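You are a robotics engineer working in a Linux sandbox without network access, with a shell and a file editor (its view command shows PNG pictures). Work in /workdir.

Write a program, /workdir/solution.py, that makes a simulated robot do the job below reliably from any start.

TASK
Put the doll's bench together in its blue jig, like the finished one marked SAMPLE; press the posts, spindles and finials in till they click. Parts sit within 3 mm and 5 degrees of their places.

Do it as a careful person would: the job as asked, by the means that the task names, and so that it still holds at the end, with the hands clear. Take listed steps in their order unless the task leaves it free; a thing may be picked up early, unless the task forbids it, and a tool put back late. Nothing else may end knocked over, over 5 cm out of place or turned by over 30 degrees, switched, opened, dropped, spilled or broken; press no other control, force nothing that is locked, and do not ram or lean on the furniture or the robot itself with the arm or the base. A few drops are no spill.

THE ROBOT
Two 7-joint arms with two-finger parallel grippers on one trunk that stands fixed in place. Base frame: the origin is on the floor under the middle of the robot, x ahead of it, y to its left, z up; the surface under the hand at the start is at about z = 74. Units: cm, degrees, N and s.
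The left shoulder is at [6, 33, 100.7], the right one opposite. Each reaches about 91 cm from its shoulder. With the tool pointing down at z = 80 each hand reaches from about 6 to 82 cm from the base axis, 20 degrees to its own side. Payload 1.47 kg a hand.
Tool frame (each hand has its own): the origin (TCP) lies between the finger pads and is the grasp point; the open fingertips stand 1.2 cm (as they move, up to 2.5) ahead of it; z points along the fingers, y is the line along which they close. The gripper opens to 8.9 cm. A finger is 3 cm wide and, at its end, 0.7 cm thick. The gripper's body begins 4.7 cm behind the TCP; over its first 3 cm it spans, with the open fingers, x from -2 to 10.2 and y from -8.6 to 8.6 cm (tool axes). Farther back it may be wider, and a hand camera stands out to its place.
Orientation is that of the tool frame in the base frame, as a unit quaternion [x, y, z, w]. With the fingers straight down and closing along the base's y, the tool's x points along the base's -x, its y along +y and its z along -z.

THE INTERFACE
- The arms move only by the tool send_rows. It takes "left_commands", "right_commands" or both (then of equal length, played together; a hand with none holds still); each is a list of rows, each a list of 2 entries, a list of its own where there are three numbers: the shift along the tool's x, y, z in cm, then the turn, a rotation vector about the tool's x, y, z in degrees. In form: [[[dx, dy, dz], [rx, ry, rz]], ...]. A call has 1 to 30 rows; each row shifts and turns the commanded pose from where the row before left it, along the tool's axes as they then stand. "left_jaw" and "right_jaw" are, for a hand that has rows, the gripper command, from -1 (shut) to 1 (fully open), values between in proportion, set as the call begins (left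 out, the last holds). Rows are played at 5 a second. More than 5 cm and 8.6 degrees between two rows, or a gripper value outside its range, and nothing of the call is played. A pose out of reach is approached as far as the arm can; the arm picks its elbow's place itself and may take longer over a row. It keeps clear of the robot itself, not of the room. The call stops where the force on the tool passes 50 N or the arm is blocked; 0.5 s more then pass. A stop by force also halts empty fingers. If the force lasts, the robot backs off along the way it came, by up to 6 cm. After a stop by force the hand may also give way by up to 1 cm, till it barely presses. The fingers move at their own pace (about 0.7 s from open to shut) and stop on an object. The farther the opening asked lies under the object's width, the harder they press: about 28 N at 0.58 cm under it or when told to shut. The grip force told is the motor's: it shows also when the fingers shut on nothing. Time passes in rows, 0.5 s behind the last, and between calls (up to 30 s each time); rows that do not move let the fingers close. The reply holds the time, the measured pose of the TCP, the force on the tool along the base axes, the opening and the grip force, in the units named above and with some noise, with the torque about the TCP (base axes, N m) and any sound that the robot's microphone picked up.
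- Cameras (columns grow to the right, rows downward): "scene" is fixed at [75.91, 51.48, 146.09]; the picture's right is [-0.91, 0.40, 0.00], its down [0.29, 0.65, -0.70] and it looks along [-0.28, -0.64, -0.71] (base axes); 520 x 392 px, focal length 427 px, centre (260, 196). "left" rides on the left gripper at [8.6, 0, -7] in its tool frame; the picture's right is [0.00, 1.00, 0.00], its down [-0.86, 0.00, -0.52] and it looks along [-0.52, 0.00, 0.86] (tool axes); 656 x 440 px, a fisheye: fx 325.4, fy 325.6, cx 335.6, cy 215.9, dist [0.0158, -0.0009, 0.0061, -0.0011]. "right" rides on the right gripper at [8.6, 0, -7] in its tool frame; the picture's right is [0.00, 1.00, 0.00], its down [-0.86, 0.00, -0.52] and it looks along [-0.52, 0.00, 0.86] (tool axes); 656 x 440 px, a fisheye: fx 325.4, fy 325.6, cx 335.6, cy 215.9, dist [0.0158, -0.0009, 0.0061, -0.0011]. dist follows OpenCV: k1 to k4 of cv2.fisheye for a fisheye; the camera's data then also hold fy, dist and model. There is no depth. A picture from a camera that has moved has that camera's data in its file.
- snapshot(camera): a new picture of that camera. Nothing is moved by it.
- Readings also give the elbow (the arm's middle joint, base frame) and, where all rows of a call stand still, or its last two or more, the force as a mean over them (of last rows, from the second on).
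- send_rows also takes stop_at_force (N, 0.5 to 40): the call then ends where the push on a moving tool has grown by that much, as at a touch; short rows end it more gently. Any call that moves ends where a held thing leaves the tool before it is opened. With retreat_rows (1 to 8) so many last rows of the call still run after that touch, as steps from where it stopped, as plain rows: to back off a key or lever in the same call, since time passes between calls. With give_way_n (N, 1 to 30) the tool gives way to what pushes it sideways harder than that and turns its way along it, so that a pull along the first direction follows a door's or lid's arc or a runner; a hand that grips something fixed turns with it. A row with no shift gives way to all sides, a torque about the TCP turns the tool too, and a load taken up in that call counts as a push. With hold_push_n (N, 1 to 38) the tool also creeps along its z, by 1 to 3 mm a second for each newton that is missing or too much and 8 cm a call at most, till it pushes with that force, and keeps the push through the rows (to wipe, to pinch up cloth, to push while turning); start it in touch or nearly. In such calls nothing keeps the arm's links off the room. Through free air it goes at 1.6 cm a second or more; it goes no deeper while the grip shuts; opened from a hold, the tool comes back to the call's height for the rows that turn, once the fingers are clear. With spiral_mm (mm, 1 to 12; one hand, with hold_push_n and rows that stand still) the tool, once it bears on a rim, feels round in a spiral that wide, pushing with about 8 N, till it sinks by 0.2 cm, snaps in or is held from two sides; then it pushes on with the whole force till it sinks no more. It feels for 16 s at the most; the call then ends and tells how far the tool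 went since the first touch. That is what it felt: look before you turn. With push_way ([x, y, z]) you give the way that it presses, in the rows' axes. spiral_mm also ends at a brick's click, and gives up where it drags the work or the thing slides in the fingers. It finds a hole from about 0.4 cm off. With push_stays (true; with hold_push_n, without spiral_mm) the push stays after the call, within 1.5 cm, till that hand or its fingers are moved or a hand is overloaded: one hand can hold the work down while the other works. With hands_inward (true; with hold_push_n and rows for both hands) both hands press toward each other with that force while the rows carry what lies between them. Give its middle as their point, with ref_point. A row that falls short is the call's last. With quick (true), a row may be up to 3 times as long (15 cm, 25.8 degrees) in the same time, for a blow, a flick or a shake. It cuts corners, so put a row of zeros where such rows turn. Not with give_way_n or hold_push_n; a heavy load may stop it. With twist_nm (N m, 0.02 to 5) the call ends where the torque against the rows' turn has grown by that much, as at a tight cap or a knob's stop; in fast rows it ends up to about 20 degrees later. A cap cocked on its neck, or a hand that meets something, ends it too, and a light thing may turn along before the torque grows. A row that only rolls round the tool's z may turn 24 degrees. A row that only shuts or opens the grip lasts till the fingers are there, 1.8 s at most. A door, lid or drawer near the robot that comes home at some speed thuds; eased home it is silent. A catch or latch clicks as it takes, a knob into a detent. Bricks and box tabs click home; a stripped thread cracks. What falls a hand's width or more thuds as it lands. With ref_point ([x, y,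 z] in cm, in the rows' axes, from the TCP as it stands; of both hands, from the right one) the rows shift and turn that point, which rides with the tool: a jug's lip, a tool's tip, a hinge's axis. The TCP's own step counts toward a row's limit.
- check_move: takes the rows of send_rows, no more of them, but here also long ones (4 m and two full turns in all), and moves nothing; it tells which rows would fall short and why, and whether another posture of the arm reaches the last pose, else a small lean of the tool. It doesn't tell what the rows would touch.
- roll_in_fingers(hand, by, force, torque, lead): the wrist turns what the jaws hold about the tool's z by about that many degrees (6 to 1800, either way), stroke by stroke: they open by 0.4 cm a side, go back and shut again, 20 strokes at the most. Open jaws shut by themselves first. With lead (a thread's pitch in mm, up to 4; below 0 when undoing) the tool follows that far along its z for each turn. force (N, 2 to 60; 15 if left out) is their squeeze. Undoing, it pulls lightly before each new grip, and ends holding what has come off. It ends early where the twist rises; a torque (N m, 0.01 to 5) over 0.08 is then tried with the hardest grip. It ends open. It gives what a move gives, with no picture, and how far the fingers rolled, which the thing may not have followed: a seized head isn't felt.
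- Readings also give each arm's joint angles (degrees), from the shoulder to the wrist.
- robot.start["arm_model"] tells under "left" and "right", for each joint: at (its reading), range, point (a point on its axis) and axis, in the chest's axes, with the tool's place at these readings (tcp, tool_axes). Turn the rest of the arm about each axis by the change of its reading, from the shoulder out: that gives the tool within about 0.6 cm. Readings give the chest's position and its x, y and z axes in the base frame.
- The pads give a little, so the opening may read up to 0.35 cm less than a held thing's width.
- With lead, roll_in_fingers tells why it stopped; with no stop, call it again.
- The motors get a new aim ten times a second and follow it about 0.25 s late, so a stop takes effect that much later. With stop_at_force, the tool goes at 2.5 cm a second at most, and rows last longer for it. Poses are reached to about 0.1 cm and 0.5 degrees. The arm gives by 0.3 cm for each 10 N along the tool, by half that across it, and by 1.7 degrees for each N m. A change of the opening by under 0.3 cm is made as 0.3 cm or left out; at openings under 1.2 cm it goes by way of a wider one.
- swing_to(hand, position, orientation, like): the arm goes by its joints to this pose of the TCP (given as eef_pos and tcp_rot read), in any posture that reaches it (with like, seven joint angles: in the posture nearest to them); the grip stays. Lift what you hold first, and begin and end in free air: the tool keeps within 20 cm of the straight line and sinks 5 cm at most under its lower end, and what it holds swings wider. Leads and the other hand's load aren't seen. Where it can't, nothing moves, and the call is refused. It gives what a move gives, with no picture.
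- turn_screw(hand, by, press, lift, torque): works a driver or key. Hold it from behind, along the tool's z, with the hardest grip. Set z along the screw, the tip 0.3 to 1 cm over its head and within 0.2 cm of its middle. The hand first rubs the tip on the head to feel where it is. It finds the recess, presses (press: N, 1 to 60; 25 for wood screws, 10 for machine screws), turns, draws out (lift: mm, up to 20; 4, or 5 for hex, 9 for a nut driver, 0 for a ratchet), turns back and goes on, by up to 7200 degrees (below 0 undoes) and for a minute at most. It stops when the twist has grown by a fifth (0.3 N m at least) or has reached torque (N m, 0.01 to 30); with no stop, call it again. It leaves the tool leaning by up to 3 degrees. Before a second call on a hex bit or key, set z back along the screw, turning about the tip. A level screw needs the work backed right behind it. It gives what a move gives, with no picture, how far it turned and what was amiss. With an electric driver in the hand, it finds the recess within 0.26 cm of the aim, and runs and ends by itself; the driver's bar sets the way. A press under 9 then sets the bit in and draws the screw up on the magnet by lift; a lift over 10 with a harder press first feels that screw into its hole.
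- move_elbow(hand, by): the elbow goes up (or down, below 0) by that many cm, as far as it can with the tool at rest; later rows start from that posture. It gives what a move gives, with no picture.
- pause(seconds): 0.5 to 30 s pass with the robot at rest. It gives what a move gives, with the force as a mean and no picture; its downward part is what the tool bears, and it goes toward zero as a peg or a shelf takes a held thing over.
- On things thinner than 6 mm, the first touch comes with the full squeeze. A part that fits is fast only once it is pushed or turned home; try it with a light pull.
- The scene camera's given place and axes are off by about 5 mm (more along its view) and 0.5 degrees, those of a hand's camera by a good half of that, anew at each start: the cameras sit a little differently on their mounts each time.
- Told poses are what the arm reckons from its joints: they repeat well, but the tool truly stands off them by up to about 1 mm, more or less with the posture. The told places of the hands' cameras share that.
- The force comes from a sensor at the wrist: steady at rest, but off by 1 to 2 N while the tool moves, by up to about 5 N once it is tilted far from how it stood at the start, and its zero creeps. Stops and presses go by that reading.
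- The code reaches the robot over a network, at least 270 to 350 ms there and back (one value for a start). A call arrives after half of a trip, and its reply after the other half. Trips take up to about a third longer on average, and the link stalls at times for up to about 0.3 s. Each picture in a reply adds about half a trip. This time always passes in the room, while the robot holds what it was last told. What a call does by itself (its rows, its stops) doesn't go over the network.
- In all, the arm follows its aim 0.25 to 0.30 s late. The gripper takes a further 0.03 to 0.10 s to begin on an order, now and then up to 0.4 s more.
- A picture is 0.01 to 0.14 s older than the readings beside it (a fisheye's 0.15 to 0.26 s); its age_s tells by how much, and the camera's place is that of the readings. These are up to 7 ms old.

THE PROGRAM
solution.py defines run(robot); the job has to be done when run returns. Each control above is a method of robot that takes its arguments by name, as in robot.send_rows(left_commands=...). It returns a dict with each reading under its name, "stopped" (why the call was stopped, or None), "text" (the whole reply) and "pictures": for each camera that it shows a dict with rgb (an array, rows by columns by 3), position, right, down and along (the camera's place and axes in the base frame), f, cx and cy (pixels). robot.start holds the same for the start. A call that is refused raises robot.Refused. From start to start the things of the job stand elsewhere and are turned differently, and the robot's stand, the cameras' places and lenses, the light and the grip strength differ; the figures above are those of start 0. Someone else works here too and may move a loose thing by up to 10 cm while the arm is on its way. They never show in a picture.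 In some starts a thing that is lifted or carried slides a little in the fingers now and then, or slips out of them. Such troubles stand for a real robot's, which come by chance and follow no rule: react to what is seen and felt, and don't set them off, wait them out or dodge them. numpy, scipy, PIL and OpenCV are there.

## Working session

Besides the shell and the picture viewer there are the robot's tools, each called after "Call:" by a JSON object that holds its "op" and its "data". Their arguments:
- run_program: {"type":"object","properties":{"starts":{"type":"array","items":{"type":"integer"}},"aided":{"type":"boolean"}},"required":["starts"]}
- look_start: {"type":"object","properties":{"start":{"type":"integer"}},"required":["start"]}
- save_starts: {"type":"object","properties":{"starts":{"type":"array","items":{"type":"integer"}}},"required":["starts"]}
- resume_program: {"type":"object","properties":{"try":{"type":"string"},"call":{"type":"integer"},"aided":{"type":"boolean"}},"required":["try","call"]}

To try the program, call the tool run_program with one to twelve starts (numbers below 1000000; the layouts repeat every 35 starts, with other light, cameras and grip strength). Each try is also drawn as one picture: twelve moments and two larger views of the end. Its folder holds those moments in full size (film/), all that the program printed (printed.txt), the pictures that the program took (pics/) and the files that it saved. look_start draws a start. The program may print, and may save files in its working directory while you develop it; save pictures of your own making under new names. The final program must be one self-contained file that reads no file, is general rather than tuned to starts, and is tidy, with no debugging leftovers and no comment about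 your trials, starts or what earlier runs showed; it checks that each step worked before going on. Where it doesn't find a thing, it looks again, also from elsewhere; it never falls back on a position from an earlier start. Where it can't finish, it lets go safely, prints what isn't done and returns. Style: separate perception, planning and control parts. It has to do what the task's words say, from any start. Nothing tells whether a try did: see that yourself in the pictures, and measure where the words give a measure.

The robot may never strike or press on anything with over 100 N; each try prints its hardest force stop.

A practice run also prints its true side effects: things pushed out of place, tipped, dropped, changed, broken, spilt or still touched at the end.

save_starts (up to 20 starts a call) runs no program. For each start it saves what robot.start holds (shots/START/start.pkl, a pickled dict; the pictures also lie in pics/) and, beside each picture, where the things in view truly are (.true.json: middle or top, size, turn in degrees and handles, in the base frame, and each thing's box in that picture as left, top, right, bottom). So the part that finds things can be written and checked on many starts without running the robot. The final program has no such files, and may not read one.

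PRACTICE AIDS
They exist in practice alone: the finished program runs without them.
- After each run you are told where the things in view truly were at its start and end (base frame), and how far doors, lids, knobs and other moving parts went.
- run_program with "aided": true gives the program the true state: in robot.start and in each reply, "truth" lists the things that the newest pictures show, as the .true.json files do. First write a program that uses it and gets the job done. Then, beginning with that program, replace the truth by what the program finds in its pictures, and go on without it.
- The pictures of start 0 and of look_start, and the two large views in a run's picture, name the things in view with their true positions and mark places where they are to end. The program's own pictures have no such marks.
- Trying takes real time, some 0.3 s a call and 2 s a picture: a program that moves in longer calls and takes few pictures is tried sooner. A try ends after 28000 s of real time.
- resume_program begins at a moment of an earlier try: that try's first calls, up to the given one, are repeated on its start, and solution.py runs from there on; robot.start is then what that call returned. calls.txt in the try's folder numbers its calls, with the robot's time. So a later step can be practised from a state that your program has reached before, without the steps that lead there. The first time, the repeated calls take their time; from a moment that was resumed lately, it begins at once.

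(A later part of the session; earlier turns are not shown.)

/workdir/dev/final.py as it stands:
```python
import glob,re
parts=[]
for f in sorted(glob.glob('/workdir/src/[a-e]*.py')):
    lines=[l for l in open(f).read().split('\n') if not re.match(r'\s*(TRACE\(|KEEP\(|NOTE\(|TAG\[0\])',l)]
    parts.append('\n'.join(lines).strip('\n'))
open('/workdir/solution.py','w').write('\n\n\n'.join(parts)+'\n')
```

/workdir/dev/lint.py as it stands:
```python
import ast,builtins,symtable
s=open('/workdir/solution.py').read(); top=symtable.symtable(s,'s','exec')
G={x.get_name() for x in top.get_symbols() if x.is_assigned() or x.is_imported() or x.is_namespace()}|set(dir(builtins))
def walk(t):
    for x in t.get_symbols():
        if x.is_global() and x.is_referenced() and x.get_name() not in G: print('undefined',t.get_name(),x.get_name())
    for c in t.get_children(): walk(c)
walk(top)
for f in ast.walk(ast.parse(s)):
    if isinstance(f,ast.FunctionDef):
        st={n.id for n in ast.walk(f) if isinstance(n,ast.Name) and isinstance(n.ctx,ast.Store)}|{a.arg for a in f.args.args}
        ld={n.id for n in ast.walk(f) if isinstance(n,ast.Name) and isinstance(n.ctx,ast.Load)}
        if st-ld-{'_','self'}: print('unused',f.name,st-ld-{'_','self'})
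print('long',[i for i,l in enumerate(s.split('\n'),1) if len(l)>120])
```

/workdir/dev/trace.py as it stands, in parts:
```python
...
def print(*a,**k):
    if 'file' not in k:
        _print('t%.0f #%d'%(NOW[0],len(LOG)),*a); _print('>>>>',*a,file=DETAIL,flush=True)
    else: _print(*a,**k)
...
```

```bash
cd /workdir && cmp solution.py bak/final_3.py && echo same_as_final3; diff -r src bak/src_36; wc -l solution.py; ls
```

```text
same_as_final3
diff -r src/b3_find.py bak/src_36/b3_find.py
311c311
< def find_parts(overview, room, wanted, last=(), refuted=()):
---
> def find_parts(overview, room, wanted, last=()):
313,317d312
<     def belief(part):
<         """A standing rod is hard to mistake, whereas any straight edge may pass for a lying one."""
<         doubts = sum(own.shape is part.shape and norm(own.middle - part.middle) < 6 for own in refuted)
<         return part.support + 0.2 * (1 if stands(part) else -doubts)
< 
319c314
<         return sum(part.shape is shape and belief(part) > 0.6 for part in found) >= wanted[shape]
---
>         return sum(part.shape is shape and part.support > 0.6 for part in found) >= wanted[shape]
339c334
<     found.sort(key=belief, reverse=True)
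---
>     found.sort(key=lambda part: -part.support)
diff -r src/e1_look.py bak/src_36/e1_look.py
20d19
<         self.refuted = []       # guesses at loose parts that a close look did not bear out
87c86
<                 scene.loose = find_parts(overview, scene.room, wanted, scene.loose, self.refuted)
---
>                 scene.loose = find_parts(overview, scene.room, wanted, scene.loose)
121d119
<             self.refuted += [part] if widely else []
2584 solution.py
__pycache__
bak
build.sh
dev
pics
runs
shots
solution.py
src
start0
view
```

```bash
cd /workdir && cat src/e1_look.py && sed -n 295,360p src/b3_find.py
```

```text
# ======================================================================================
# The job: looking
# ======================================================================================

SURVEY = [(48, 42), (48, 24), (48, 7), (74, 7), (94, 12), (74, 24), (74, 42)]   # on each hand's own side
FROM_AFAR = (0, 15, 30, 45, 60), (22, 28, 35, 42)                       # tilts and distances
ALL_THINGS = Solid(pose([60, 0, 70]), np.array([60, 90, 22]))           # before they have been seen


class Lookout:
    """Takes the pictures that are needed, and keeps the scene true to them."""

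    def __init__(self, hands, scene):
        self.hands, self.scene = hands, scene
        self.sweeps = 0
        self.uncalibrated = list(hands)
        self.watching = False       # whether the free hand stands where it sees the other's work
        self.refuted = []       # guesses at loose parts that a close look did not bear out

    def obstacles(self):
        return self.scene.obstacles() if self.scene.room else [ALL_THINGS, FAR_SIDE]

    def go_see(self, hand, target, tilts, distances, preference, obstacles, blockers=()):
        """Takes the camera to a good place for seeing the target; False if there is none."""
        if not hand.load:
            hand.prepare(FULL_OPENING, obstacles)
        poses, solids = viewpoints(target, tilts, distances), [*obstacles, *blockers]
        rays = sight_lines(poses, target)[1][:, 0]
        costs = rate(hand.chain, poses, np.vstack([hand.skin(), gripper_skin(0)]), solids + hand.other.solids(), 2.0)
        costs += preference(poses, unit(rays)) + norm(rays) / 10 + turn_angles(poses, hand.pose) / 150
        return hand.visit(poses, costs, obstacles, False) is not None

    def views_around(self, hand, target, count, tilts, distances):
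        """Views of the target from sides that differ, from farther off if it doesn't show otherwise."""
        views, stops, obstacles = [], [], self.obstacles()
        blockers = [solid for solid in obstacles if solid.distances(target) > 0.3]

        def novelty(poses, _):
            turned = np.min([np.full(len(poses), 120)] + [turn_angles(poses, stop) for stop in stops], 0)
            return np.where(in_sight(poses, hand.gap, target[None], blockers), -turned / 20, np.inf)

        for _ in range(count):
            if (self.go_see(hand, target, tilts, distances, novelty, obstacles)
                    or self.go_see(hand, target, *FROM_AFAR, novelty, obstacles)):
                views.append(hand.look())
                stops.append(hand.pose)
        return views

    def sweep(self, hand):
        """Views of the hand's side of the table, from other places at each survey."""
        views, shift = [], 4 * heading(137 * self.sweeps) * (self.sweeps > 0)
        for x, y in SURVEY:
            if self.go_see(hand, shift + [x, y * hand.outward, TABLE_TOP + 1], (0, 12, 24, 38), (32, 37),
                           lambda _, rays: 5 * np.linalg.norm(rays[:, :2], axis=1),
                           [ALL_THINGS, *self.obstacles()]):
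                views.append(hand.look())
                views[-1].blockers += hand.held().solids(0.5) if hand.load else []
        hand.stand_aside([ALL_THINGS, *self.obstacles()])
        if views and hand in self.uncalibrated:
            balance(views)
        return views

    def survey(self, hands):
        """Finds the jig anew and, given both hands, the loose parts; it sweeps again if any is missing."""
        scene, views = self.scene, []
        wanted = Counter(spot.shape for spot in SPOTS if spot not in scene.placed)
        wanted.subtract(hand.load.shape for hand in self.hands if hand.load)
        for _ in range(2):
            TAG[0] = "survey"
            views += [view for hand in hands for view in self.sweep(hand)]
            self.sweeps += 1
            height = scene.bench[2, 3] if scene.room else TABLE_TOP + MAT_THICKNESS + JIG.half[2]
            bench = find_bench(Overview(views), scene.assembly(without=scene.doubtful), height, scene.bench)
            if bench is None:
                raise Setback("the jig was not found")
            scene.bench = bench.frame
            if len(hands) < 2:
                break
            if self.uncalibrated:
                self.map_room(bench, views, wanted)
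                self.calibrate(bench)
                self.map_room(bench, views, wanted)
            else:
                overview = Overview(views, bench.solids() + scene.room.fixtures)
                scene.loose = find_parts(overview, scene.room, wanted, scene.loose, self.refuted)
            NOTE("survey", self)
            if len(scene.loose) == sum(wanted.values()):
                break

    def map_room(self, jig, views, wanted):
        """Finds the things that stay where they are, and the loose parts among them."""
        room = find_room(Overview(views), jig, Group([(spot.shape, spot.frame) for spot in SPOTS]))
        if room is None:
            raise Setback("the mat was not found")
        overview = Overview(views, jig.solids() + room.fixtures)
        parts = find_parts(overview, room, wanted, self.scene.loose)
        room.fixtures += find_racks(overview, room, parts)
        self.scene.bench, self.scene.room, self.scene.loose = jig.frame, room, parts

    def calibrate(self, bench):
        TAG[0] = "calib"
        for hand in list(self.uncalibrated):
            views = self.views_around(hand, place(bench.frame, JIG.half * Z), 5, (10, 25, 45), (21,))
            hand.park(self.obstacles())
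            if not calibrate(bench, views):
                hand.camera.mount = pose()
                raise Setback(f"the {hand.side} camera's views of the jig don't agree")
            self.uncalibrated.remove(hand)

    def refit(self, part, rivals, views, widely=False):
        """Corrects a loose part by the best of the rival guesses, or if need be by a search of the views."""
        others = self.scene.room.fixtures + self.scene.things(part)
        best = best_of(rivals, views, others)
        if widely and not best.borne_out(0.6):
            found = find_parts(Overview(views, others), self.scene.room, Counter([part.shape]))
            best = found[0] if found and found[0].borne_out(0.7) else best
        NOTE("refit", part, best)
        if not best.borne_out(0.48):
            self.refuted += [part] if widely else []
            raise Setback(f"the {part.shape.name} is no longer where it was seen")
        part.frame = best.frame
        self.scene.room.uphold(part)

    def study(self, hand, part):
        """Finds from near by just how a part lies, if the hand's camera can get to see it."""
        TAG[0] = "study"
        reach = (15, 19) if part.shape is FINIAL else (19, 24)
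        views = self.views_around(hand, part.middle, 2 + overturned(part), (15, 35, 50), reach)
        if not views:
            return
        along = part.frame[:3, :3] @ lie_of(part)[0][0]
        rivals = list(lying_guesses(part.shape, part.middle, bearing(along), self.scene.room.floor))
        middle = part.shape.middle
        for flip in (0, 180) if isinstance(part.shape, Lathe) else (0,):
            frame = part.frame @ pose(middle, turn(Y * flip)) @ pose(-middle)
            rivals.append(Guess(part.shape, frame, 0.3, 3, pivot=middle))
        self.refit(part, rivals, views, widely=True)

    def recheck(self, hand, part):
        """Makes sure, from just above a part, that it is still there, and corrects its place."""
        TAG[0] = "recheck"
        twist = 0.7 if stands(part) else [0.3, 0.3, 12 / np.linalg.norm(part.solids()[0].half) ** 0.5 / 4]
        guess = Guess(part.shape, part.frame, [0.2, 0.2, 0.04], twist, pivot=part.shape.middle)
        self.refit(part, [guess], [hand.look()])

    def follow(self, hand):
        """Where the other hand's load is, by a picture from this one."""
        TAG[0] = "follow"
        held = hand.other.held()
        seen = best_of([Guess(held.shape, held.frame, 0.3, 2, pivot=hand.other.load.grip.hold[:3, 3])], [hand.look()])
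        NOTE("refit", held, seen)
        return seen if seen.support > 0.6 and seen.seen > 40 else held

    def watch(self, hand, spot):
        """Has the free hand look at the other's work from the side."""
        part = Guess(spot.shape, shifted(hand.held().frame, (0.3 - HOVER) * Z))
        target = place(part.frame, spot.mating_points().mean(0))
        sight = unit(target - place(hand.pose, CAMERA_PLACE))

        def preference(poses, rays):
            return (3 * np.abs(rays @ sight) - 1.5 * rays[:, 2]
                    + sight_costs(self.scene, spot, part, poses, FULL_OPENING, hand.solids(False)))

        distances = (16, 20, 25, 31, 38) if isinstance(spot.shape, Lathe) else (22, 28, 35)
        self.watching = self.go_see(hand.other, target, (30, 45, 60, 75, 85), distances, preference,
                                    self.obstacles(), lowered(hand.solids(), HOVER + spot.depth))
        NOTE("watch", self, hand, target)

    def look_at_work(self, hand):
        return [hand.look(), hand.other.look()] if self.watching else [hand.look()]

    def compare(self, spot, rivals, views):
        """The best of the guesses at a part near its spot; the bench is corrected along with it."""
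        scene = self.scene
        level = pose(scene.bench[:3, 3], turn(Z * bearing(scene.bench[:3, 0])))
        base = Guess(scene.assembly(spot.base, spot), level, 0.25, [0.4, 0.4, 0.7], pivot=spot.frame[2, 3] * Z)
        others = scene.assembly(set(STAGES) - set(spot.base), spot).solids(level)
        hidden = others + rivals[0].solids(0.25)
        fit([base], views[:1], hidden)
        views = views[:1] + [view for view in views[1:] if register(view, base, (0.25, 0.5), hidden)]
        part = best_of(rivals, views, others + base.solids(), 0.08)
        fit([base, part], views, others)
        NOTE("compare", base, part, rivals, views, spot)
        if base.support < 0.5:
            raise Setback("the bench was not seen where it had been")
        scene.bench = base.frame
        return part

    def measure(self, hand, spot):
        """Finds how the load sits in the fingers; the tool's pose with the load home, or None."""
        TAG[0] = "measure"
        held, grip = hand.held(), hand.load.grip
        rivals = [Guess(held.shape, held.frame, [shift, 0.06, shift], [0.8, twist, 0.8],
                        hand.pose[:3, :3], place(grip.hold, 1.5 * Z))
                  for shift, twist in ((0.2, 1.5), (0.7, 7))]
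        part = self.compare(spot, rivals, self.look_at_work(hand))
        moved = norm(place(part.frame, spot.mating_points()) - place(held.frame, spot.mating_points()))
        if not part.borne_out(0.45 if moved.max() < 0.15 else 0.57):
            return None
        hand.load = hand.load._replace(grip=grip._replace(hold=inverse(part.frame) @ hand.pose))
        return spot.nearest(self.scene.bench, part.frame) @ hand.load.grip.hold

    def judge(self, views):
        """Settles whether the doubtful part sits in its spot; False if it isn't made out at all."""
        scene, spot = self.scene, self.scene.doubtful
        frame = scene.bench @ spot.frame
        rivals = [Guess(spot.shape, shifted(frame, Z * up), shift, twist)
                  for up, shift, twist in ((0.2 * spot.clicks, 0.1, 1), (spot.depth, 0.4, 4))]
        part = self.compare(spot, rivals, views)
        if not part.borne_out(0.5):
            return False
        home = spot.nearest(scene.bench, part.frame)
        misses = place(part.frame, spot.mating_points()) - place(home, spot.mating_points())
        if (np.abs(misses) > [0.25, 0.25, 0.25 + 0.25 * spot.clicks]).any() or distance(part.frame, home)[1] > 5:
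            scene.unplace(spot)
            scene.loose.append(part)
        scene.doubtful = None
        return True

    def inspect(self):
        """Looks at the doubtful part from several sides."""
        TAG[0] = "inspect"
        scene, spot = self.scene, self.scene.doubtful
        target = place(scene.bench @ spot.frame, spot.shape.middle)
        hand = max(self.hands, key=lambda own: own.outward * target[1])
        hand.other.park(self.obstacles())
        views = self.views_around(hand, target, 3, (45, 60, 75), (20, 26))
        if not views:
            raise Setback(f"the {spot.shape.name} can't be seen from near by")
        if not self.judge(views):
            scene.unplace(spot)
            raise Setback(f"the {spot.shape.name} did not stay in its place")
    rest.masks = overview.masks
    rotation, length, width, _ = shape.lies()[0]
    for points in rest.bodies(room.mat_top + np.arange(0.6, 20, 1.1), shape.material, width + 3):
        along = np.linalg.svd(points - points.mean(0), full_matrices=False)[2][0]
        low, high = np.percentile((points - points.mean(0)) @ along, [1, 99])
        middle = points.mean(0) + along * (low + high) / 2
        if 0.45 < (high - low) / length < 1.4 and (shape not in RODS or kind_of_rod(
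                middle + np.linspace(-2, 2, 7)[:, None] * along, rest.views_of(middle)) is shape):
            turns = [turn_onto(X, way * along) @ turn(X * roll) for way in (1, -1)
                     for roll in range(0, 360, 30 if isinstance(shape, Block) else 360)]
            unseen = (length - 1 - high + low) / 2
            yield [Guess(shape, pose(middle + slide * along, own @ rotation) @ pose(-shape.middle),
                         [0.9, 0.35, 0.35], [12, 45 / length, 45 / length], own, shape.middle)
                   for own in turns for slide in ((-unseen, unseen) if unseen > 0.7 else (0,))]


def find_parts(overview, room, wanted, last=(), refuted=()):
    """Up to the wanted number of loose parts of each shape, sought first where they last were."""
    def belief(part):
        """A standing rod is hard to mistake, whereas any straight edge may pass for a lying one."""
        doubts = sum(own.shape is part.shape and norm(own.middle - part.middle) < 6 for own in refuted)
        return part.support + 0.2 * (1 if stands(part) else -doubts)

    def enough(shape):
        return sum(part.shape is shape and belief(part) > 0.6 for part in found) >= wanted[shape]

    found = [Guess(part.shape, part.frame, 0.2, 1.5, pivot=part.shape.middle) for part in last]
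    found = [part for part in found
             if best_of([part], overview.views_of(part.middle), overview.blockers).borne_out(0.72)]
    overview.take([room.sample] + [solid for part in found for solid in part.solids()], 0.5)
    searches = [*product((SEAT, RAIL), [lying_proposals]), *product(RODS, [standing_proposals]),
                *product((*RODS, FINIAL), [lying_proposals]), *product((SEAT, RAIL, *RODS), [leaning_proposals])]
    for shape, proposals in searches:
        for guesses in () if enough(shape) else proposals(overview, room, shape):
            guesses = [guess for guess in guesses
                       if min(solid.distances(guess.middle) for solid in overview.known) > 0.1]
            guess = guesses and best_of(guesses, overview.views_of(guesses[0].middle), overview.known)
            if guess and guess.borne_out(0.47):
                found.append(guess)
                overview.take(guess.solids(), 0.5)
                if enough(shape):
                    break
    for part in found:
        room.uphold(part)
    found.sort(key=belief, reverse=True)
    return [part for shape in wanted for part in [own for own in found if own.shape is shape][:wanted[shape]]]
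```

```bash
cd /workdir && cat src/e2_job.py
```

```text
# ======================================================================================
# The job: building
# ======================================================================================

PRESSING_FORCE, HOLDING_FORCE, DRAGGING_FORCE = 38, 8, 5
MOST_STEPS, MOST_SETBACKS, MOST_SHOVES = 150, 20, 16        # in all
MOST_PRESSES, MOST_MISSES, MOST_CLEARINGS = 4, 3, 6         # for one part or stage


class Builder:
    """Carries out the steps, and checks each of them."""

    def __init__(self, robot):
        self.hands = left, right = Hand(robot, "left"), Hand(robot, "right")
        left.other, right.other = right, left
        self.scene = Scene()
        self.lookout = Lookout(self.hands, self.scene)
        self.presses = Counter()
        self.shoves = 0
        self.misses = 0             # tries at taking a part since the last one that was taken
        self.clearings = Counter()  # for each stage, the tries at moving parts before they are hemmed in

    def park(self, hand):
        """Takes a hand out of the way, after the other one if that blocks it."""
        self.lookout.watching, obstacles = False, self.lookout.obstacles()
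        try:
            hand.stand_aside(obstacles)
        except NoWay:
            hand.other.stand_aside(obstacles)
            hand.stand_aside(obstacles)

    def plan_pickup(self, hands, parts, spots):
        direct = spots and direct_pickup(self.scene, hands, parts, spots)
        return direct or moving_pickup(self.scene, hands, parts)

    def pick(self, pickup):
        """Looks at a part from near by, takes it and lifts it."""
        scene, hand, part = self.scene, pickup.hand, pickup.part
        NOTE("pick", pickup)
        self.misses += 1
        self.park(hand.other)
        if not stands(part):
            self.lookout.study(hand, part)
            pickup = self.plan_pickup([hand], [part], pickup.spot and [pickup.spot])
            NOTE("pick", pickup)
            if not pickup:
                return
        grip, before = pickup.grip, part.frame
        hand.prepare(grip.opening, scene.obstacles())
        hand.travel(shifted(pickup.tool, APPROACH * Z), scene.obstacles())
        self.lookout.recheck(hand, part)
        spin = turn(Z * turn_vector(part.frame[:3, :3] @ before[:3, :3].T)[2] * (not stands(part)))
        middle = place(before, part.shape.middle)
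        tool = pose(part.middle + spin @ (pickup.tool[:3, 3] - middle), spin @ pickup.tool[:3, :3])
        hand.line(shifted(tool, (APPROACH - 0.5) * Z))
        to_floor = isinstance(part.shape, Lathe) and not stands(part)
        touched = hand.touch(shifted(tool, -0.4 * to_floor * Z), 3.5, 0.3)
        if hand.pose[2, 3] > tool[2, 3] + 0.4:
            raise Setback(f"the hand met something on its way down to the {part.shape.name}")
        if touched:
            hand.play([shifted(hand.pose, 0.08 * Z)])
        hand.take(Load(part.shape, grip, lie_of(part), pickup.spot))
        if to_floor and hand.gap < grip.width - 0.3 and not pickup.spot:
            hand.load = hand.load._replace(grip=squared(grip, part.shape, tool))
        scene.loose, self.misses = [other for other in scene.loose if other is not part], 0
        hand.rise(APPROACH)

    def shove(self, part):
        """Slides a lying part out of a tight or far place, and looks where it has got to; False if it can't."""
        plans = self.shoves < MOST_SHOVES and shoving_plans(self.scene, self.hands, part)
        if not plans:
            return False
        self.shoves += 1
        _, hand, start, end, shove = plans[0]
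        NOTE("shove", plans[0], part)
        hand.chain.shun(start)
        self.park(hand.other)
        hand.prepare(0, self.scene.obstacles())
        hand.travel(shifted(start, APPROACH * Z), self.scene.obstacles())
        way = end[:3, 3] - start[:3, 3]
        if not shove.drags:
            if hand.touch(start, 3.5, 0.3):
                hand.play([shifted(hand.pose, 0.15 * Z)])
            hand.touch(shifted(hand.aim, way), 10, 0.5)
            hand.play([shifted(hand.pose, -0.5 * shove.way)])
        elif hand.touch(shifted(start, -0.9 * Z), 3, 0.2):
            hand.bear_down(DRAGGING_FORCE, way)
        self.withdraw()
        self.lookout.survey(self.hands)
        return True

    def fetch(self, parts, spots=None):
        """Takes one of the parts, a fallen one first, or else makes room for that; False if it can't."""
        scene, parts = self.scene, sorted(parts, key=stands)
        lying = [part for part in parts if not stands(part)]
        pickup = lying and self.plan_pickup(self.hands, lying, spots)
        if not pickup and lying:
            hand = max(self.hands, key=lambda own: own.outward * lying[0].middle[1])
            self.park(hand.other)
            self.lookout.study(hand, lying[0])
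            pickup = self.plan_pickup(self.hands, lying[:1], spots) or clearing_pickup(scene, self.hands, lying[0])
        if lying and (not pickup or self.misses >= MOST_MISSES):
            self.misses = 0
            if self.shove(pickup.part if pickup and not stands(pickup.part) else lying[0]):
                return True
        if not pickup and len(lying) < len(parts):
            pickup = (self.plan_pickup(self.hands, parts[len(lying):], spots)
                      or clearing_pickup(scene, self.hands, parts[-1]))
        if not pickup and parts:
            pickup = clearing_pickup(scene, self.hands, parts[0], last_resort=True)
        if pickup:
            self.pick(pickup)
        return bool(pickup)

    def put_down(self, hand):
        """Lays the load down where it can be taken well."""
        scene, load = self.scene, hand.load
        self.park(hand.other)
        poses, costs, frames = put_down_poses(scene, hand)
        k = hand.visit([shifted(tool, APPROACH * Z) for tool in poses], costs, scene.obstacles())
        if k is None:
            raise Setback(f"no free place was found for the {load.shape.name}")
        NOTE("put_down", frames[k], costs[k])
        hand.touch(shifted(poses[k], -1.0 * Z), 3.5, 0.3)
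        hand.release()
        scene.loose.append(Guess(load.shape, frames[k]))
        hand.rise(APPROACH)

    def hand_over(self, hand):
        """Passes the load to the other hand, which takes it from its upper side."""
        taker, load, obstacles = hand.other, hand.load, self.scene.obstacles()
        self.park(taker)
        plans = hand_over_plans(self.scene, hand)
        k = hand.visit([frame @ load.grip.hold for _, frame, _ in plans], [cost for cost, *_ in plans], obstacles)
        if k is None:
            return self.put_down(hand)
        grip = plans[k][2]
        NOTE("hand_over", plans[k])
        taker.prepare(grip.opening + 1.5, obstacles)
        taker.travel(backed(hand.held().frame @ grip.hold), obstacles)
        tool = self.lookout.follow(taker).frame @ grip.hold
        taker.line(backed(tool))
        if taker.touch(tool, 4):
            taker.line(backed(tool), 1.2)
            raise Setback(f"the fingers met something on their way to the {load.shape.name}")
        taker.take(Load(load.shape, grip, load.shape.lies()[0], self.scene.next_spot(load.shape)))
        hand.release()
        hand.line(backed(hand.aim), 1.2)

    def bring_over(self, hand, spot):
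        """Takes the load to just above its spot; False if that can't be done as it is held."""
        scene, grip = self.scene, hand.load.grip
        self.park(hand.other)
        frames = np.array([shifted(frame, (spot.depth + 0.3) * Z) for frame in spot.frames(scene.bench)])
        poses = np.array([shifted(frame, (HOVER - 0.3) * Z) @ grip.hold for frame in frames])
        costs = place_costs(scene, hand, spot, [grip])[0] + turn_angles(poses, hand.pose) / 300
        costs += sight_costs(scene, spot, Guess(spot.shape, frames[0]), frames @ grip.hold, hand.gap, []) / 2
        if hand.visit(poses, costs, scene.obstacles()) is None:
            return False
        self.lookout.watch(hand, spot)
        return True

    def lower(self, hand, spot, home):
        """Lets the load down into its spot; True if it went in."""
        below = shifted(hand.aim, (home[2, 3] - hand.pose[2, 3] - 0.7) * Z)
        for force in (3, 6, 10):
            hand.touch(below, force, 0.15)
            depth = spot.depth + home[2, 3] - hand.pose[2, 3]
            NOTE("lower", force, depth, hand)
            if depth > spot.depth - 0.35:
                break
        return depth > max(ENTRY, spot.depth - 0.5)

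    def guide_in(self, hand, spot):
        """Lines the load up by the pictures of both hands and lowers it; True if it went in."""
        for attempt in range(6):
            home = self.lookout.measure(hand, spot)
            if home is None:
                break
            tips = place(inverse(hand.load.grip.hold), spot.mating_points())
            entry = shifted(home, (spot.depth + 0.3) * Z)
            misses = place(entry, tips) - place(hand.pose, tips)
            NOTE("miss", misses)
            if (np.abs(misses) > np.array([0.06, 0.06, 0.3]) + 0.02 * attempt).any():
                hand.settle(entry, tips)
            elif self.lower(hand, spot, home):
                return True
            else:
                hand.line(shifted(entry, Z), 1.0)
        return False

    def insert(self, hand):
        """Puts the load into its spot, if need be from other sides; else it is to be taken anew."""
        scene, spot = self.scene, hand.load.spot
        hand.clicked = False
        for attempt in range(3):
            if not self.bring_over(hand, spot):
                break
            try:
                if (self.lookout.watching or attempt == 2) and self.guide_in(hand, spot):
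                    hand.release()
            finally:
                if not hand.load:   # let go, or slipped out right over the spot
                    scene.placed.append(spot)
                    scene.doubtful = spot
            if not hand.load:
                scene.clicked += [spot] if spot.clicks and hand.clicked else []
                hand.rise(APPROACH)
                TAG[0] = "judge"
                self.lookout.judge(self.lookout.look_at_work(hand))
                return
            for own in self.hands:
                own.chain.shun(own.pose)
            hand.rise(HOVER)
        hand.load = hand.load._replace(spot=None)

    def hold_down(self, hand, spot):
        """Bears on the end of the bench across from the spot, over which the other hand waits."""
        hand.prepare(0, self.scene.obstacles())
        poses, costs = holding_poses(self.scene, hand, spot, hand.other.solids() + lowered(hand.other.solids(), HOVER))
        k = hand.visit([shifted(tool, HOVER * Z) for tool in poses], costs, self.scene.obstacles())
        if k is None:
            raise NoWay("no way was found to hold the bench down")
        if not hand.touch(shifted(poses[k], -0.8 * Z), 3, 0.2):
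            raise Setback("the holding hand did not feel the bench")
        hand.bear_down(HOLDING_FORCE)

    def press(self, spot):
        """Presses a part in with the shut fingertips till it clicks."""
        plans = pressing_plans(self.scene, self.hands, spot)
        if not plans:
            raise Setback(f"no way was found to press the {spot.shape.name}")
        _, hand, tool = plans[0]
        NOTE("press", plans[0])
        self.park(hand.other)
        hand.prepare(0, self.scene.obstacles())
        hand.travel(shifted(tool, HOVER * Z), self.scene.obstacles())
        if spot.overhangs:
            self.hold_down(hand.other, spot)
            NOTE("hold", hand.other)
        hand.clicked, self.scene.doubtful = False, spot
        if not hand.touch(shifted(tool, -0.9 * Z), 3, 0.2):
            raise Setback(f"the {spot.shape.name} was not felt in its place")
        hand.push(PRESSING_FORCE)
        self.presses[spot] += 1
        if hand.clicked:
            self.scene.clicked.append(spot)
            self.scene.doubtful = None
        hand.line(shifted(tool, HOVER * Z), 1.0)
        if spot.overhangs:
            hand.other.rise(HOVER)
        if not hand.clicked:
            raise Setback(f"the {spot.shape.name} did not click")

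    def step(self):
        """Does the next thing that is to be done; False if there is none."""
        scene = self.scene
        loaded = next((hand for hand in self.hands if hand.load), None)
        shape = next((shape for shape in STAGES if scene.open_spots(shape)), None)
        unpressed = [spot for spot in scene.unpressed() if self.presses[spot] < MOST_PRESSES]
        if loaded and loaded.load.spot:
            self.insert(loaded)
        elif loaded:
            (self.hand_over if loaded.load.overturned else self.put_down)(loaded)
        elif scene.doubtful:
            self.lookout.inspect()
        elif unpressed:
            self.press(unpressed[0])
        elif shape is None:
            return False
        elif self.clearings[shape] < MOST_CLEARINGS:
            self.clearings[shape] += 1
            part = hemmed_part(scene, self.hands, shape)
            if not (part and self.fetch([part])):
                self.clearings[shape] = MOST_CLEARINGS
        elif not self.fetch([part for part in scene.loose if part.shape is shape], scene.open_spots(shape)):
            raise Setback(f"no {shape.name} was found that can be got at")
        return True

    def withdraw(self):
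        """Lifts the hands off whatever they were at, and takes them to their rests."""
        for hand in self.hands:
            hand.aim = hand.pose
            if self.scene.room and hand.pose[2, 3] < hand.rest[2, 3] - 1:
                hand.touch(hand.chain.drawn_in(shifted(hand.pose, APPROACH * Z)), 12, 0.5)
        for hand in sorted(self.hands, key=lambda own: distance(own.pose, own.rest)[0]):
            self.park(hand)

    def work(self):
        """Goes through the steps; after a setback it withdraws and looks again.

        A hand that holds something joins in the looking only if the work is stuck.
        """
        steps, stuck = 0, False
        for _ in range(MOST_SETBACKS):
            before = steps
            try:
                self.withdraw()
                self.lookout.survey([hand for hand in self.hands if stuck or not hand.load])
                while steps < MOST_STEPS and self.step():
                    steps += 1
                return
            except (Setback, self.hands[0].robot.Refused) as setback:
                print(f"Setback: {setback}")
                stuck = steps == before
                for hand in self.hands:
                    hand.chain.shun(hand.pose)

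    def finish(self):
        """Lays down what is still held, takes the hands clear and tells what is left undone."""
        for action in [lambda h=hand: h.load and self.put_down(h) for hand in self.hands] + [self.withdraw]:
            try:
                action()
            except (Setback, self.hands[0].robot.Refused) as setback:
                print(f"Setback: {setback}")
        undone = [f"{spot.shape.name} not in place" for spot in SPOTS if spot not in self.scene.placed]
        undone += [f"{spot.shape.name} not clicked in" for spot in self.scene.unpressed()]
        print("Not done: " + ", ".join(undone) if undone else "The bench is put together.")


def run(robot):
    builder = Builder(robot)
    try:
        builder.work()
    finally:
        builder.finish()
```

```bash
cd /workdir && sed -i 's/^        self.refuted = \[\]       # guesses/        self.refuted = []           # guesses/' src/e1_look.py && sed -n 15,22p src/e1_look.py && cp -r src bak/src_37 && python3 dev/final.py && python3 dev/lint.py; cp solution.py bak/final_4.py; diff bak/final_3.py bak/final_4.py; grep -n "NOTE\|TAG\[" solution.py | head; python3 -c "import solution; print('ok')"
```

```text
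    def __init__(self, hands, scene):
        self.hands, self.scene = hands, scene
        self.sweeps = 0
        self.uncalibrated = list(hands)
        self.watching = False       # whether the free hand stands where it sees the other's work
        self.refuted = []           # guesses at loose parts that a close look did not bear out

    def obstacles(self):
long []
909c909
< def find_parts(overview, room, wanted, last=()):
---
> def find_parts(overview, room, wanted, last=(), refuted=()):
910a911,915
>     def belief(part):
>         """A standing rod is hard to mistake, whereas any straight edge may pass for a lying one."""
>         doubts = sum(own.shape is part.shape and norm(own.middle - part.middle) < 6 for own in refuted)
>         return part.support + 0.2 * (1 if stands(part) else -doubts)
> 
912c917
<         return sum(part.shape is shape and part.support > 0.6 for part in found) >= wanted[shape]
---
>         return sum(part.shape is shape and belief(part) > 0.6 for part in found) >= wanted[shape]
932c937
<     found.sort(key=lambda part: -part.support)
---
>     found.sort(key=belief, reverse=True)
2065a2071
>         self.refuted = []           # guesses at loose parts that a close look did not bear out
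2131c2137
<                 scene.loose = find_parts(overview, scene.room, wanted, scene.loose)
---
>                 scene.loose = find_parts(overview, scene.room, wanted, scene.loose, self.refuted)
2161a2168
>             self.refuted += [part] if widely else []
ok
```

Call:
{"op": "run_program", "data": {"starts": [312,313,314,315,316,317]}}

```text
start 312: the program ran to its end; ended at 1372 s after 583 calls; force stops 0; side effects: none; picture: runs/049_start312/film.png
truly, at the start (base frame, cm): blue leg jig middle [62.5, 2.0, 76.7], turned -90.0 degrees; doll bench leg middle [55.0, 34.2, 79.4], turned -90.0 degrees; doll bench leg middle [55.0, 29.8, 79.4], turned -90.0 degrees; doll bench leg middle [55.0, 25.4, 79.4], turned -90.0 degrees; doll bench leg middle [55.0, 21.0, 79.4], turned -90.0 degrees; doll bench seat middle [43.2, -2.0, 75.5], turned 162.0 degrees; crest rail middle [72.9, -7.9, 76.3], turned -89.0 degrees; pale back spindle middle [68.0, -15.5, 79.6], turned -90.0 degrees; pale back spindle middle [68.0, -19.9, 79.6], turned -90.0 degrees; pale back spindle middle [68.0, -24.3, 79.6], turned -90.0 degrees; pale back spindle middle [68.0, -28.7, 79.6], turned -90.0 degrees; pale back spindle middle [68.0, -33.1, 79.6], turned -90.0 degrees; thick back post middle [68.0, 31.0, 79.6], turned -90.0 degrees; thick back post middle [68.0, 25.0, 79.6], turned -90.0 degrees; acorn finial middle [44.2, -22.6, 74.7], turned -130.0 degrees; acorn finial middle [51.0, -12.7, 75.7], turned 94.0 degrees
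truly, at the end (base frame, cm): blue leg jig middle [62.5, 2.0, 76.7], turned -90.0 degrees; doll bench leg middle [64.3, -6.0, 79.8], turned 120.0 degrees; doll bench leg middle [60.7, -6.0, 79.8], turned -180.0 degrees; doll bench leg middle [64.3, 10.0, 79.8], turned -30.0 degrees; doll bench seat middle [62.5, 2.0, 84.0], turned -90.0 degrees; crest rail middle [64.4, 2.0, 93.1], turned -90.0 degrees; pale back spindle middle [64.5, -4.6, 88.2], turned 105.0 degrees; pale back spindle middle [64.4, -1.3, 88.2], turned 104.0 degrees; pale back spindle middle [64.4, 5.3, 88.2], turned 60.0 degrees; pale back spindle middle [64.4, 8.6, 88.2], turned -135.0 degrees; pale back spindle middle [64.4, 2.0, 88.2], turned -91.0 degrees; thick back post middle [64.4, 12.0, 88.2], turned -90.0 degrees; thick back post middle [64.5, -8.0, 88.2], turned -165.0 degrees; acorn finial middle [64.4, 12.0, 95.1], turned 62.0 degrees; acorn finial middle [64.4, -8.0, 95.1], turned -175.0 degrees
Setback: the crest rail is no longer where it was seen
The bench is put together.

start 313: the program ran to its end; ended at 1241 s after 522 calls; force stops 0; side effects: none; picture: runs/049_start313/film.png
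truly, at the start (base frame, cm): blue leg jig middle [62.5, 12.0, 76.7], turned -90.0 degrees; doll bench leg middle [55.0, 44.2, 79.4], turned -90.0 degrees; doll bench leg middle [55.0, 39.8, 79.4], turned -90.0 degrees; doll bench leg middle [55.0, 35.4, 79.4], turned -90.0 degrees; doll bench leg middle [55.0, 31.0, 79.4], turned -90.0 degrees; doll bench seat middle [43.3, 11.7, 75.5], turned -173.0 degrees; crest rail middle [72.6, -7.8, 76.3], turned 86.0 degrees; pale back spindle middle [68.0, -5.5, 79.6], turned -90.0 degrees; pale back spindle middle [68.0, -9.9, 79.6], turned -90.0 degrees; pale back spindle middle [68.0, -14.3, 79.6], turned -90.0 degrees; pale back spindle middle [68.0, -18.7, 79.6], turned -90.0 degrees; pale back spindle middle [68.0, -23.1, 79.6], turned -90.0 degrees; thick back post middle [68.0, 41.0, 79.6], turned -90.0 degrees; thick back post middle [68.0, 35.0, 79.6], turned -90.0 degrees; acorn finial middle [44.2, -6.3, 74.7], turned -174.0 degrees; acorn finial middle [53.7, -5.0, 75.7], turned 177.0 degrees
truly, at the end (base frame, cm): blue leg jig middle [62.5, 12.0, 76.7], turned -90.0 degrees; doll bench leg middle [64.3, 20.0, 79.8], turned -75.0 degrees; doll bench leg middle [64.3, 4.0, 79.8], turned -90.0 degrees; doll bench seat middle [62.5, 12.0, 84.0], turned -90.0 degrees; crest rail middle [64.4, 12.0, 93.1], turned 90.0 degrees; pale back spindle middle [64.5, 15.3, 88.2], turned -46.0 degrees; pale back spindle middle [64.5, 18.6, 88.2], turned -31.0 degrees; pale back spindle middle [64.4, 5.4, 88.2], turned -106.0 degrees; pale back spindle middle [64.4, 12.0, 88.2], turned -135.0 degrees; pale back spindle middle [64.4, 8.7, 88.2], turned -135.0 degrees; thick back post middle [64.5, 22.0, 88.2],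 turned -120.0 degrees; thick back post middle [64.4, 2.0, 88.2], turned 44.0 degrees; acorn finial middle [64.4, 2.0, 95.1], turned -166.0 degrees; acorn finial middle [64.5, 22.0, 95.1], turned 164.0 degrees
The bench is put together.

start 314: the program ran to its end; ended at 1413 s after 593 calls; force stops 0; side effects: none; picture: runs/049_start314/film.png
truly, at the start (base frame, cm): blue leg jig middle [62.5, -8.0, 76.7], turned -90.0 degrees; doll bench leg middle [55.0, 24.2, 79.4], turned -90.0 degrees; doll bench leg middle [55.0, 19.8, 79.4], turned -90.0 degrees; doll bench leg middle [55.0, 15.4, 79.4], turned -90.0 degrees; doll bench leg middle [55.0, 11.0, 79.4], turned -90.0 degrees; doll bench seat middle [49.8, -10.4, 75.8], turned -90.0 degrees; crest rail middle [79.6, -28.8, 76.3], turned 78.0 degrees; pale back spindle middle [68.0, -25.5, 79.6], turned -90.0 degrees; pale back spindle middle [68.0, -29.9, 79.6], turned -90.0 degrees; pale back spindle middle [68.0, -34.3, 79.6], turned -90.0 degrees; pale back spindle middle [68.0, -38.7, 79.6], turned -90.0 degrees; pale back spindle middle [68.0, -43.1, 79.6], turned -90.0 degrees; thick back post middle [68.0, 21.0, 79.6], turned -90.0 degrees; thick back post middle [68.0, 15.0, 79.6], turned -90.0 degrees; acorn finial middle [62.5, -51.6, 74.7], turned -147.0 degrees; acorn finial middle [61.0, -29.2, 75.7], turned 179.0 degrees
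truly, at the end (base frame, cm): blue leg jig middle [67.3, -11.5, 76.7], turned -93.0 degrees; doll bench leg middle [69.6, -3.7, 79.8], turned 12.0 degrees; doll bench leg middle [66.0, -3.5, 79.8], turned -168.0 degrees; doll bench leg middle [68.7, -19.6, 79.8], turned -93.0 degrees; doll bench leg middle [65.1, -19.4, 79.8], turned 102.0 degrees; doll bench seat middle [67.4, -11.5, 84.0], turned -94.0 degrees; crest rail middle [69.2, -11.6, 93.1], turned 87.0 degrees; thick back post middle [69.9, -1.7, 88.2], turned -49.0 degrees; acorn finial middle [69.9, -1.7, 95.1], turned -125.0 degrees; acorn finial middle [68.6, -21.6, 95.1], turned -166.0 degrees
Setback: the right camera's views of the jig don't agree
The bench is put together.

start 315: the program ran to its end; ended at 1328 s after 566 calls; force stops 0; side effects: none; picture: runs/049_start315/film.png
truly, at the start (base frame, cm): blue leg jig middle [62.5, -8.0, 76.7], turned -90.0 degrees; doll bench leg middle [55.0, 24.2, 79.4], turned -90.0 degrees; doll bench leg middle [55.0, 19.8, 79.4], turned -90.0 degrees; doll bench leg middle [55.0, 15.4, 79.4], turned -90.0 degrees; doll bench leg middle [55.0, 11.0, 79.4], turned -90.0 degrees; doll bench seat middle [43.4, 0.6, 75.4], turned 103.0 degrees; crest rail middle [73.7, 6.2, 76.3], turned -81.0 degrees; pale back spindle middle [68.0, -25.5, 79.6], turned -90.0 degrees; pale back spindle middle [68.0, -29.9, 79.6], turned -90.0 degrees; pale back spindle middle [68.0, -34.3, 79.6], turned -90.0 degrees; pale back spindle middle [68.0, -38.7, 79.6], turned -90.0 degrees; pale back spindle middle [68.0, -43.1, 79.6], turned -90.0 degrees; thick back post middle [68.0, 21.0, 79.6], turned -90.0 degrees; thick back post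 middle [68.0, 15.0, 79.6], turned -90.0 degrees; acorn finial middle [56.5, -40.4, 75.7], turned -115.0 degrees; acorn finial middle [49.0, -17.4, 75.7], turned -109.0 degrees
truly, at the end (base frame, cm): blue leg jig middle [62.5, -8.0, 76.7], turned -90.0 degrees; doll bench leg middle [64.3, 0.0, 79.8], turned -15.0 degrees; doll bench leg middle [64.3, -16.0, 79.8], turned -74.0 degrees; doll bench leg middle [60.7, -16.0, 79.8], turned -75.0 degrees; doll bench seat middle [62.5, -8.0, 84.0], turned -90.0 degrees; crest rail middle [64.4, -8.0, 93.1], turned -90.0 degrees; pale back spindle middle [64.4, -1.4, 88.2], turned -135.0 degrees; pale back spindle middle [64.4, -4.7, 88.2], turned -75.0 degrees; pale back spindle middle [64.4, -14.6, 88.2], turned -99.0 degrees; pale back spindle middle [64.4, -11.3, 88.2], turned 134.0 degrees; pale back spindle middle [64.4, -8.0, 88.2], turned 135.0 degrees; thick back post middle [64.4, 2.0, 88.2], turned -90.0 degrees; thick back post middle [64.5, -18.0, 88.2], turned -30.0 degrees; acorn finial middle [64.4, -18.0, 95.1], turned 177.0 degrees; acorn finial middle [64.4, 2.0, 95.1], turned 166.0 degrees
The bench is put together.

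start 316: the program ran to its end; ended at 1395 s after 565 calls; force stops 0; side effects: none; picture: runs/049_start316/film.png
truly, at the start (base frame, cm): blue leg jig middle [62.5, 7.0, 76.7], turned -90.0 degrees; doll bench leg middle [55.0, 39.2, 79.4], turned -90.0 degrees; doll bench leg middle [55.0, 34.8, 79.4], turned -90.0 degrees; doll bench leg middle [55.0, 30.4, 79.4], turned -90.0 degrees; doll bench leg middle [55.0, 26.0, 79.4], turned -90.0 degrees; doll bench seat middle [43.0, 29.5, 75.5], turned 132.0 degrees; crest rail middle [80.2, 7.7, 76.3], turned 60.0 degrees; pale back spindle middle [68.0, -10.5, 79.6], turned -90.0 degrees; pale back spindle middle [68.0, -14.9, 79.6], turned -90.0 degrees; pale back spindle middle [68.0, -19.3, 79.6], turned -90.0 degrees; pale back spindle middle [68.0, -23.7, 79.6], turned -90.0 degrees; pale back spindle middle [68.0, -28.1, 79.6], turned -90.0 degrees; thick back post middle [68.0, 36.0, 79.6], turned -90.0 degrees; thick back post middle [68.0, 30.0, 79.6], turned -90.0 degrees; acorn finial middle [70.0, -32.5, 75.7], turned 179.0 degrees; acorn finial middle [77.5, -28.6, 75.7], turned 85.0 degrees
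truly, at the end (base frame, cm): blue leg jig middle [62.5, 7.0, 76.7], turned -90.0 degrees; doll bench leg middle [64.3, -1.0, 79.8], turned 135.0 degrees; doll bench leg middle [64.3, 15.0, 79.8], turned -75.0 degrees; doll bench seat middle [62.6, 7.0, 84.0], turned -90.0 degrees; crest rail middle [64.5, 7.0, 93.1], turned 90.0 degrees; pale back spindle middle [64.5, 7.0, 88.2], turned -136.0 degrees; pale back spindle middle [64.5, 13.6, 88.2], turned -135.0 degrees; pale back spindle middle [64.4, 0.4, 88.2], turned 104.0 degrees; pale back spindle middle [64.5, 10.3, 88.2], turned -135.0 degrees; pale back spindle middle [64.4, 3.7, 88.2], turned -105.0 degrees; thick back post middle [64.5, 17.0, 88.2], turned 45.0 degrees; thick back post middle [64.4, -3.0, 88.2], turned 45.0 degrees; acorn finial middle [64.4, -3.0, 95.1], turned -151.0 degrees; acorn finial middle [64.5, 17.0, 95.1], turned 168.0 degrees
The bench is put together.

start 317: the program ran to its end; ended at 1356 s after 586 calls; force stops 0; side effects: none; picture: runs/049_start317/film.png
truly, at the start (base frame, cm): blue leg jig middle [62.5, 2.0, 76.7], turned -90.0 degrees; doll bench leg middle [55.0, 34.2, 79.4], turned -90.0 degrees; doll bench leg middle [55.0, 29.8, 79.4], turned -90.0 degrees; doll bench leg middle [55.0, 25.4, 79.4], turned -90.0 degrees; doll bench leg middle [55.0, 21.0, 79.4], turned -90.0 degrees; doll bench seat middle [48.3, -0.7, 75.8], turned -73.0 degrees; crest rail middle [78.7, 8.8, 76.3], turned -78.0 degrees; pale back spindle middle [68.0, -15.5, 79.6], turned -90.0 degrees; pale back spindle middle [68.0, -19.9, 79.6], turned -90.0 degrees; pale back spindle middle [68.0, -24.3, 79.6], turned -90.0 degrees; pale back spindle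 middle [68.0, -28.7, 79.6], turned -90.0 degrees; pale back spindle middle [68.0, -33.1, 79.6], turned -90.0 degrees; thick back post middle [68.0, 31.0, 79.6], turned -90.0 degrees; thick back post middle [68.0, 25.0, 79.6], turned -90.0 degrees; acorn finial middle [78.7, -29.0, 75.7], turned 174.0 degrees; acorn finial middle [63.7, -17.9, 75.7], turned 87.0 degrees
truly, at the end (base frame, cm): blue leg jig middle [62.5, 2.0, 76.7], turned -90.0 degrees; doll bench leg middle [64.3, -6.1, 79.8], turned 143.0 degrees; doll bench leg middle [64.3, 10.0, 79.8], turned -1.0 degrees; doll bench leg middle [60.7, 10.0, 79.8], turned -61.0 degrees; doll bench seat middle [62.5, 2.0, 84.0], turned -90.0 degrees; crest rail middle [64.4, 1.9, 93.1], turned -90.0 degrees; pale back spindle middle [64.4, -4.7, 88.2], turned 105.0 degrees; pale back spindle middle [64.4, 5.2, 88.2], turned -135.0 degrees; pale back spindle middle [64.4, 1.9, 88.2], turned -106.0 degrees; pale back spindle middle [64.4, 8.5, 88.2], turned -135.0 degrees; pale back spindle middle [64.4, -1.4, 88.2], turned 120.0 degrees; thick back post middle [64.4, -8.0, 88.2], turned 30.0 degrees; thick back post middle [64.5, 11.9, 88.2], turned -120.0 degrees; acorn finial middle [64.4, -8.1, 95.1], turned -149.0 degrees; acorn finial middle [64.5, 11.9, 95.1], turned 169.0 degrees
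Setback: the leg slipped out of the fingers
The bench is put together.
```

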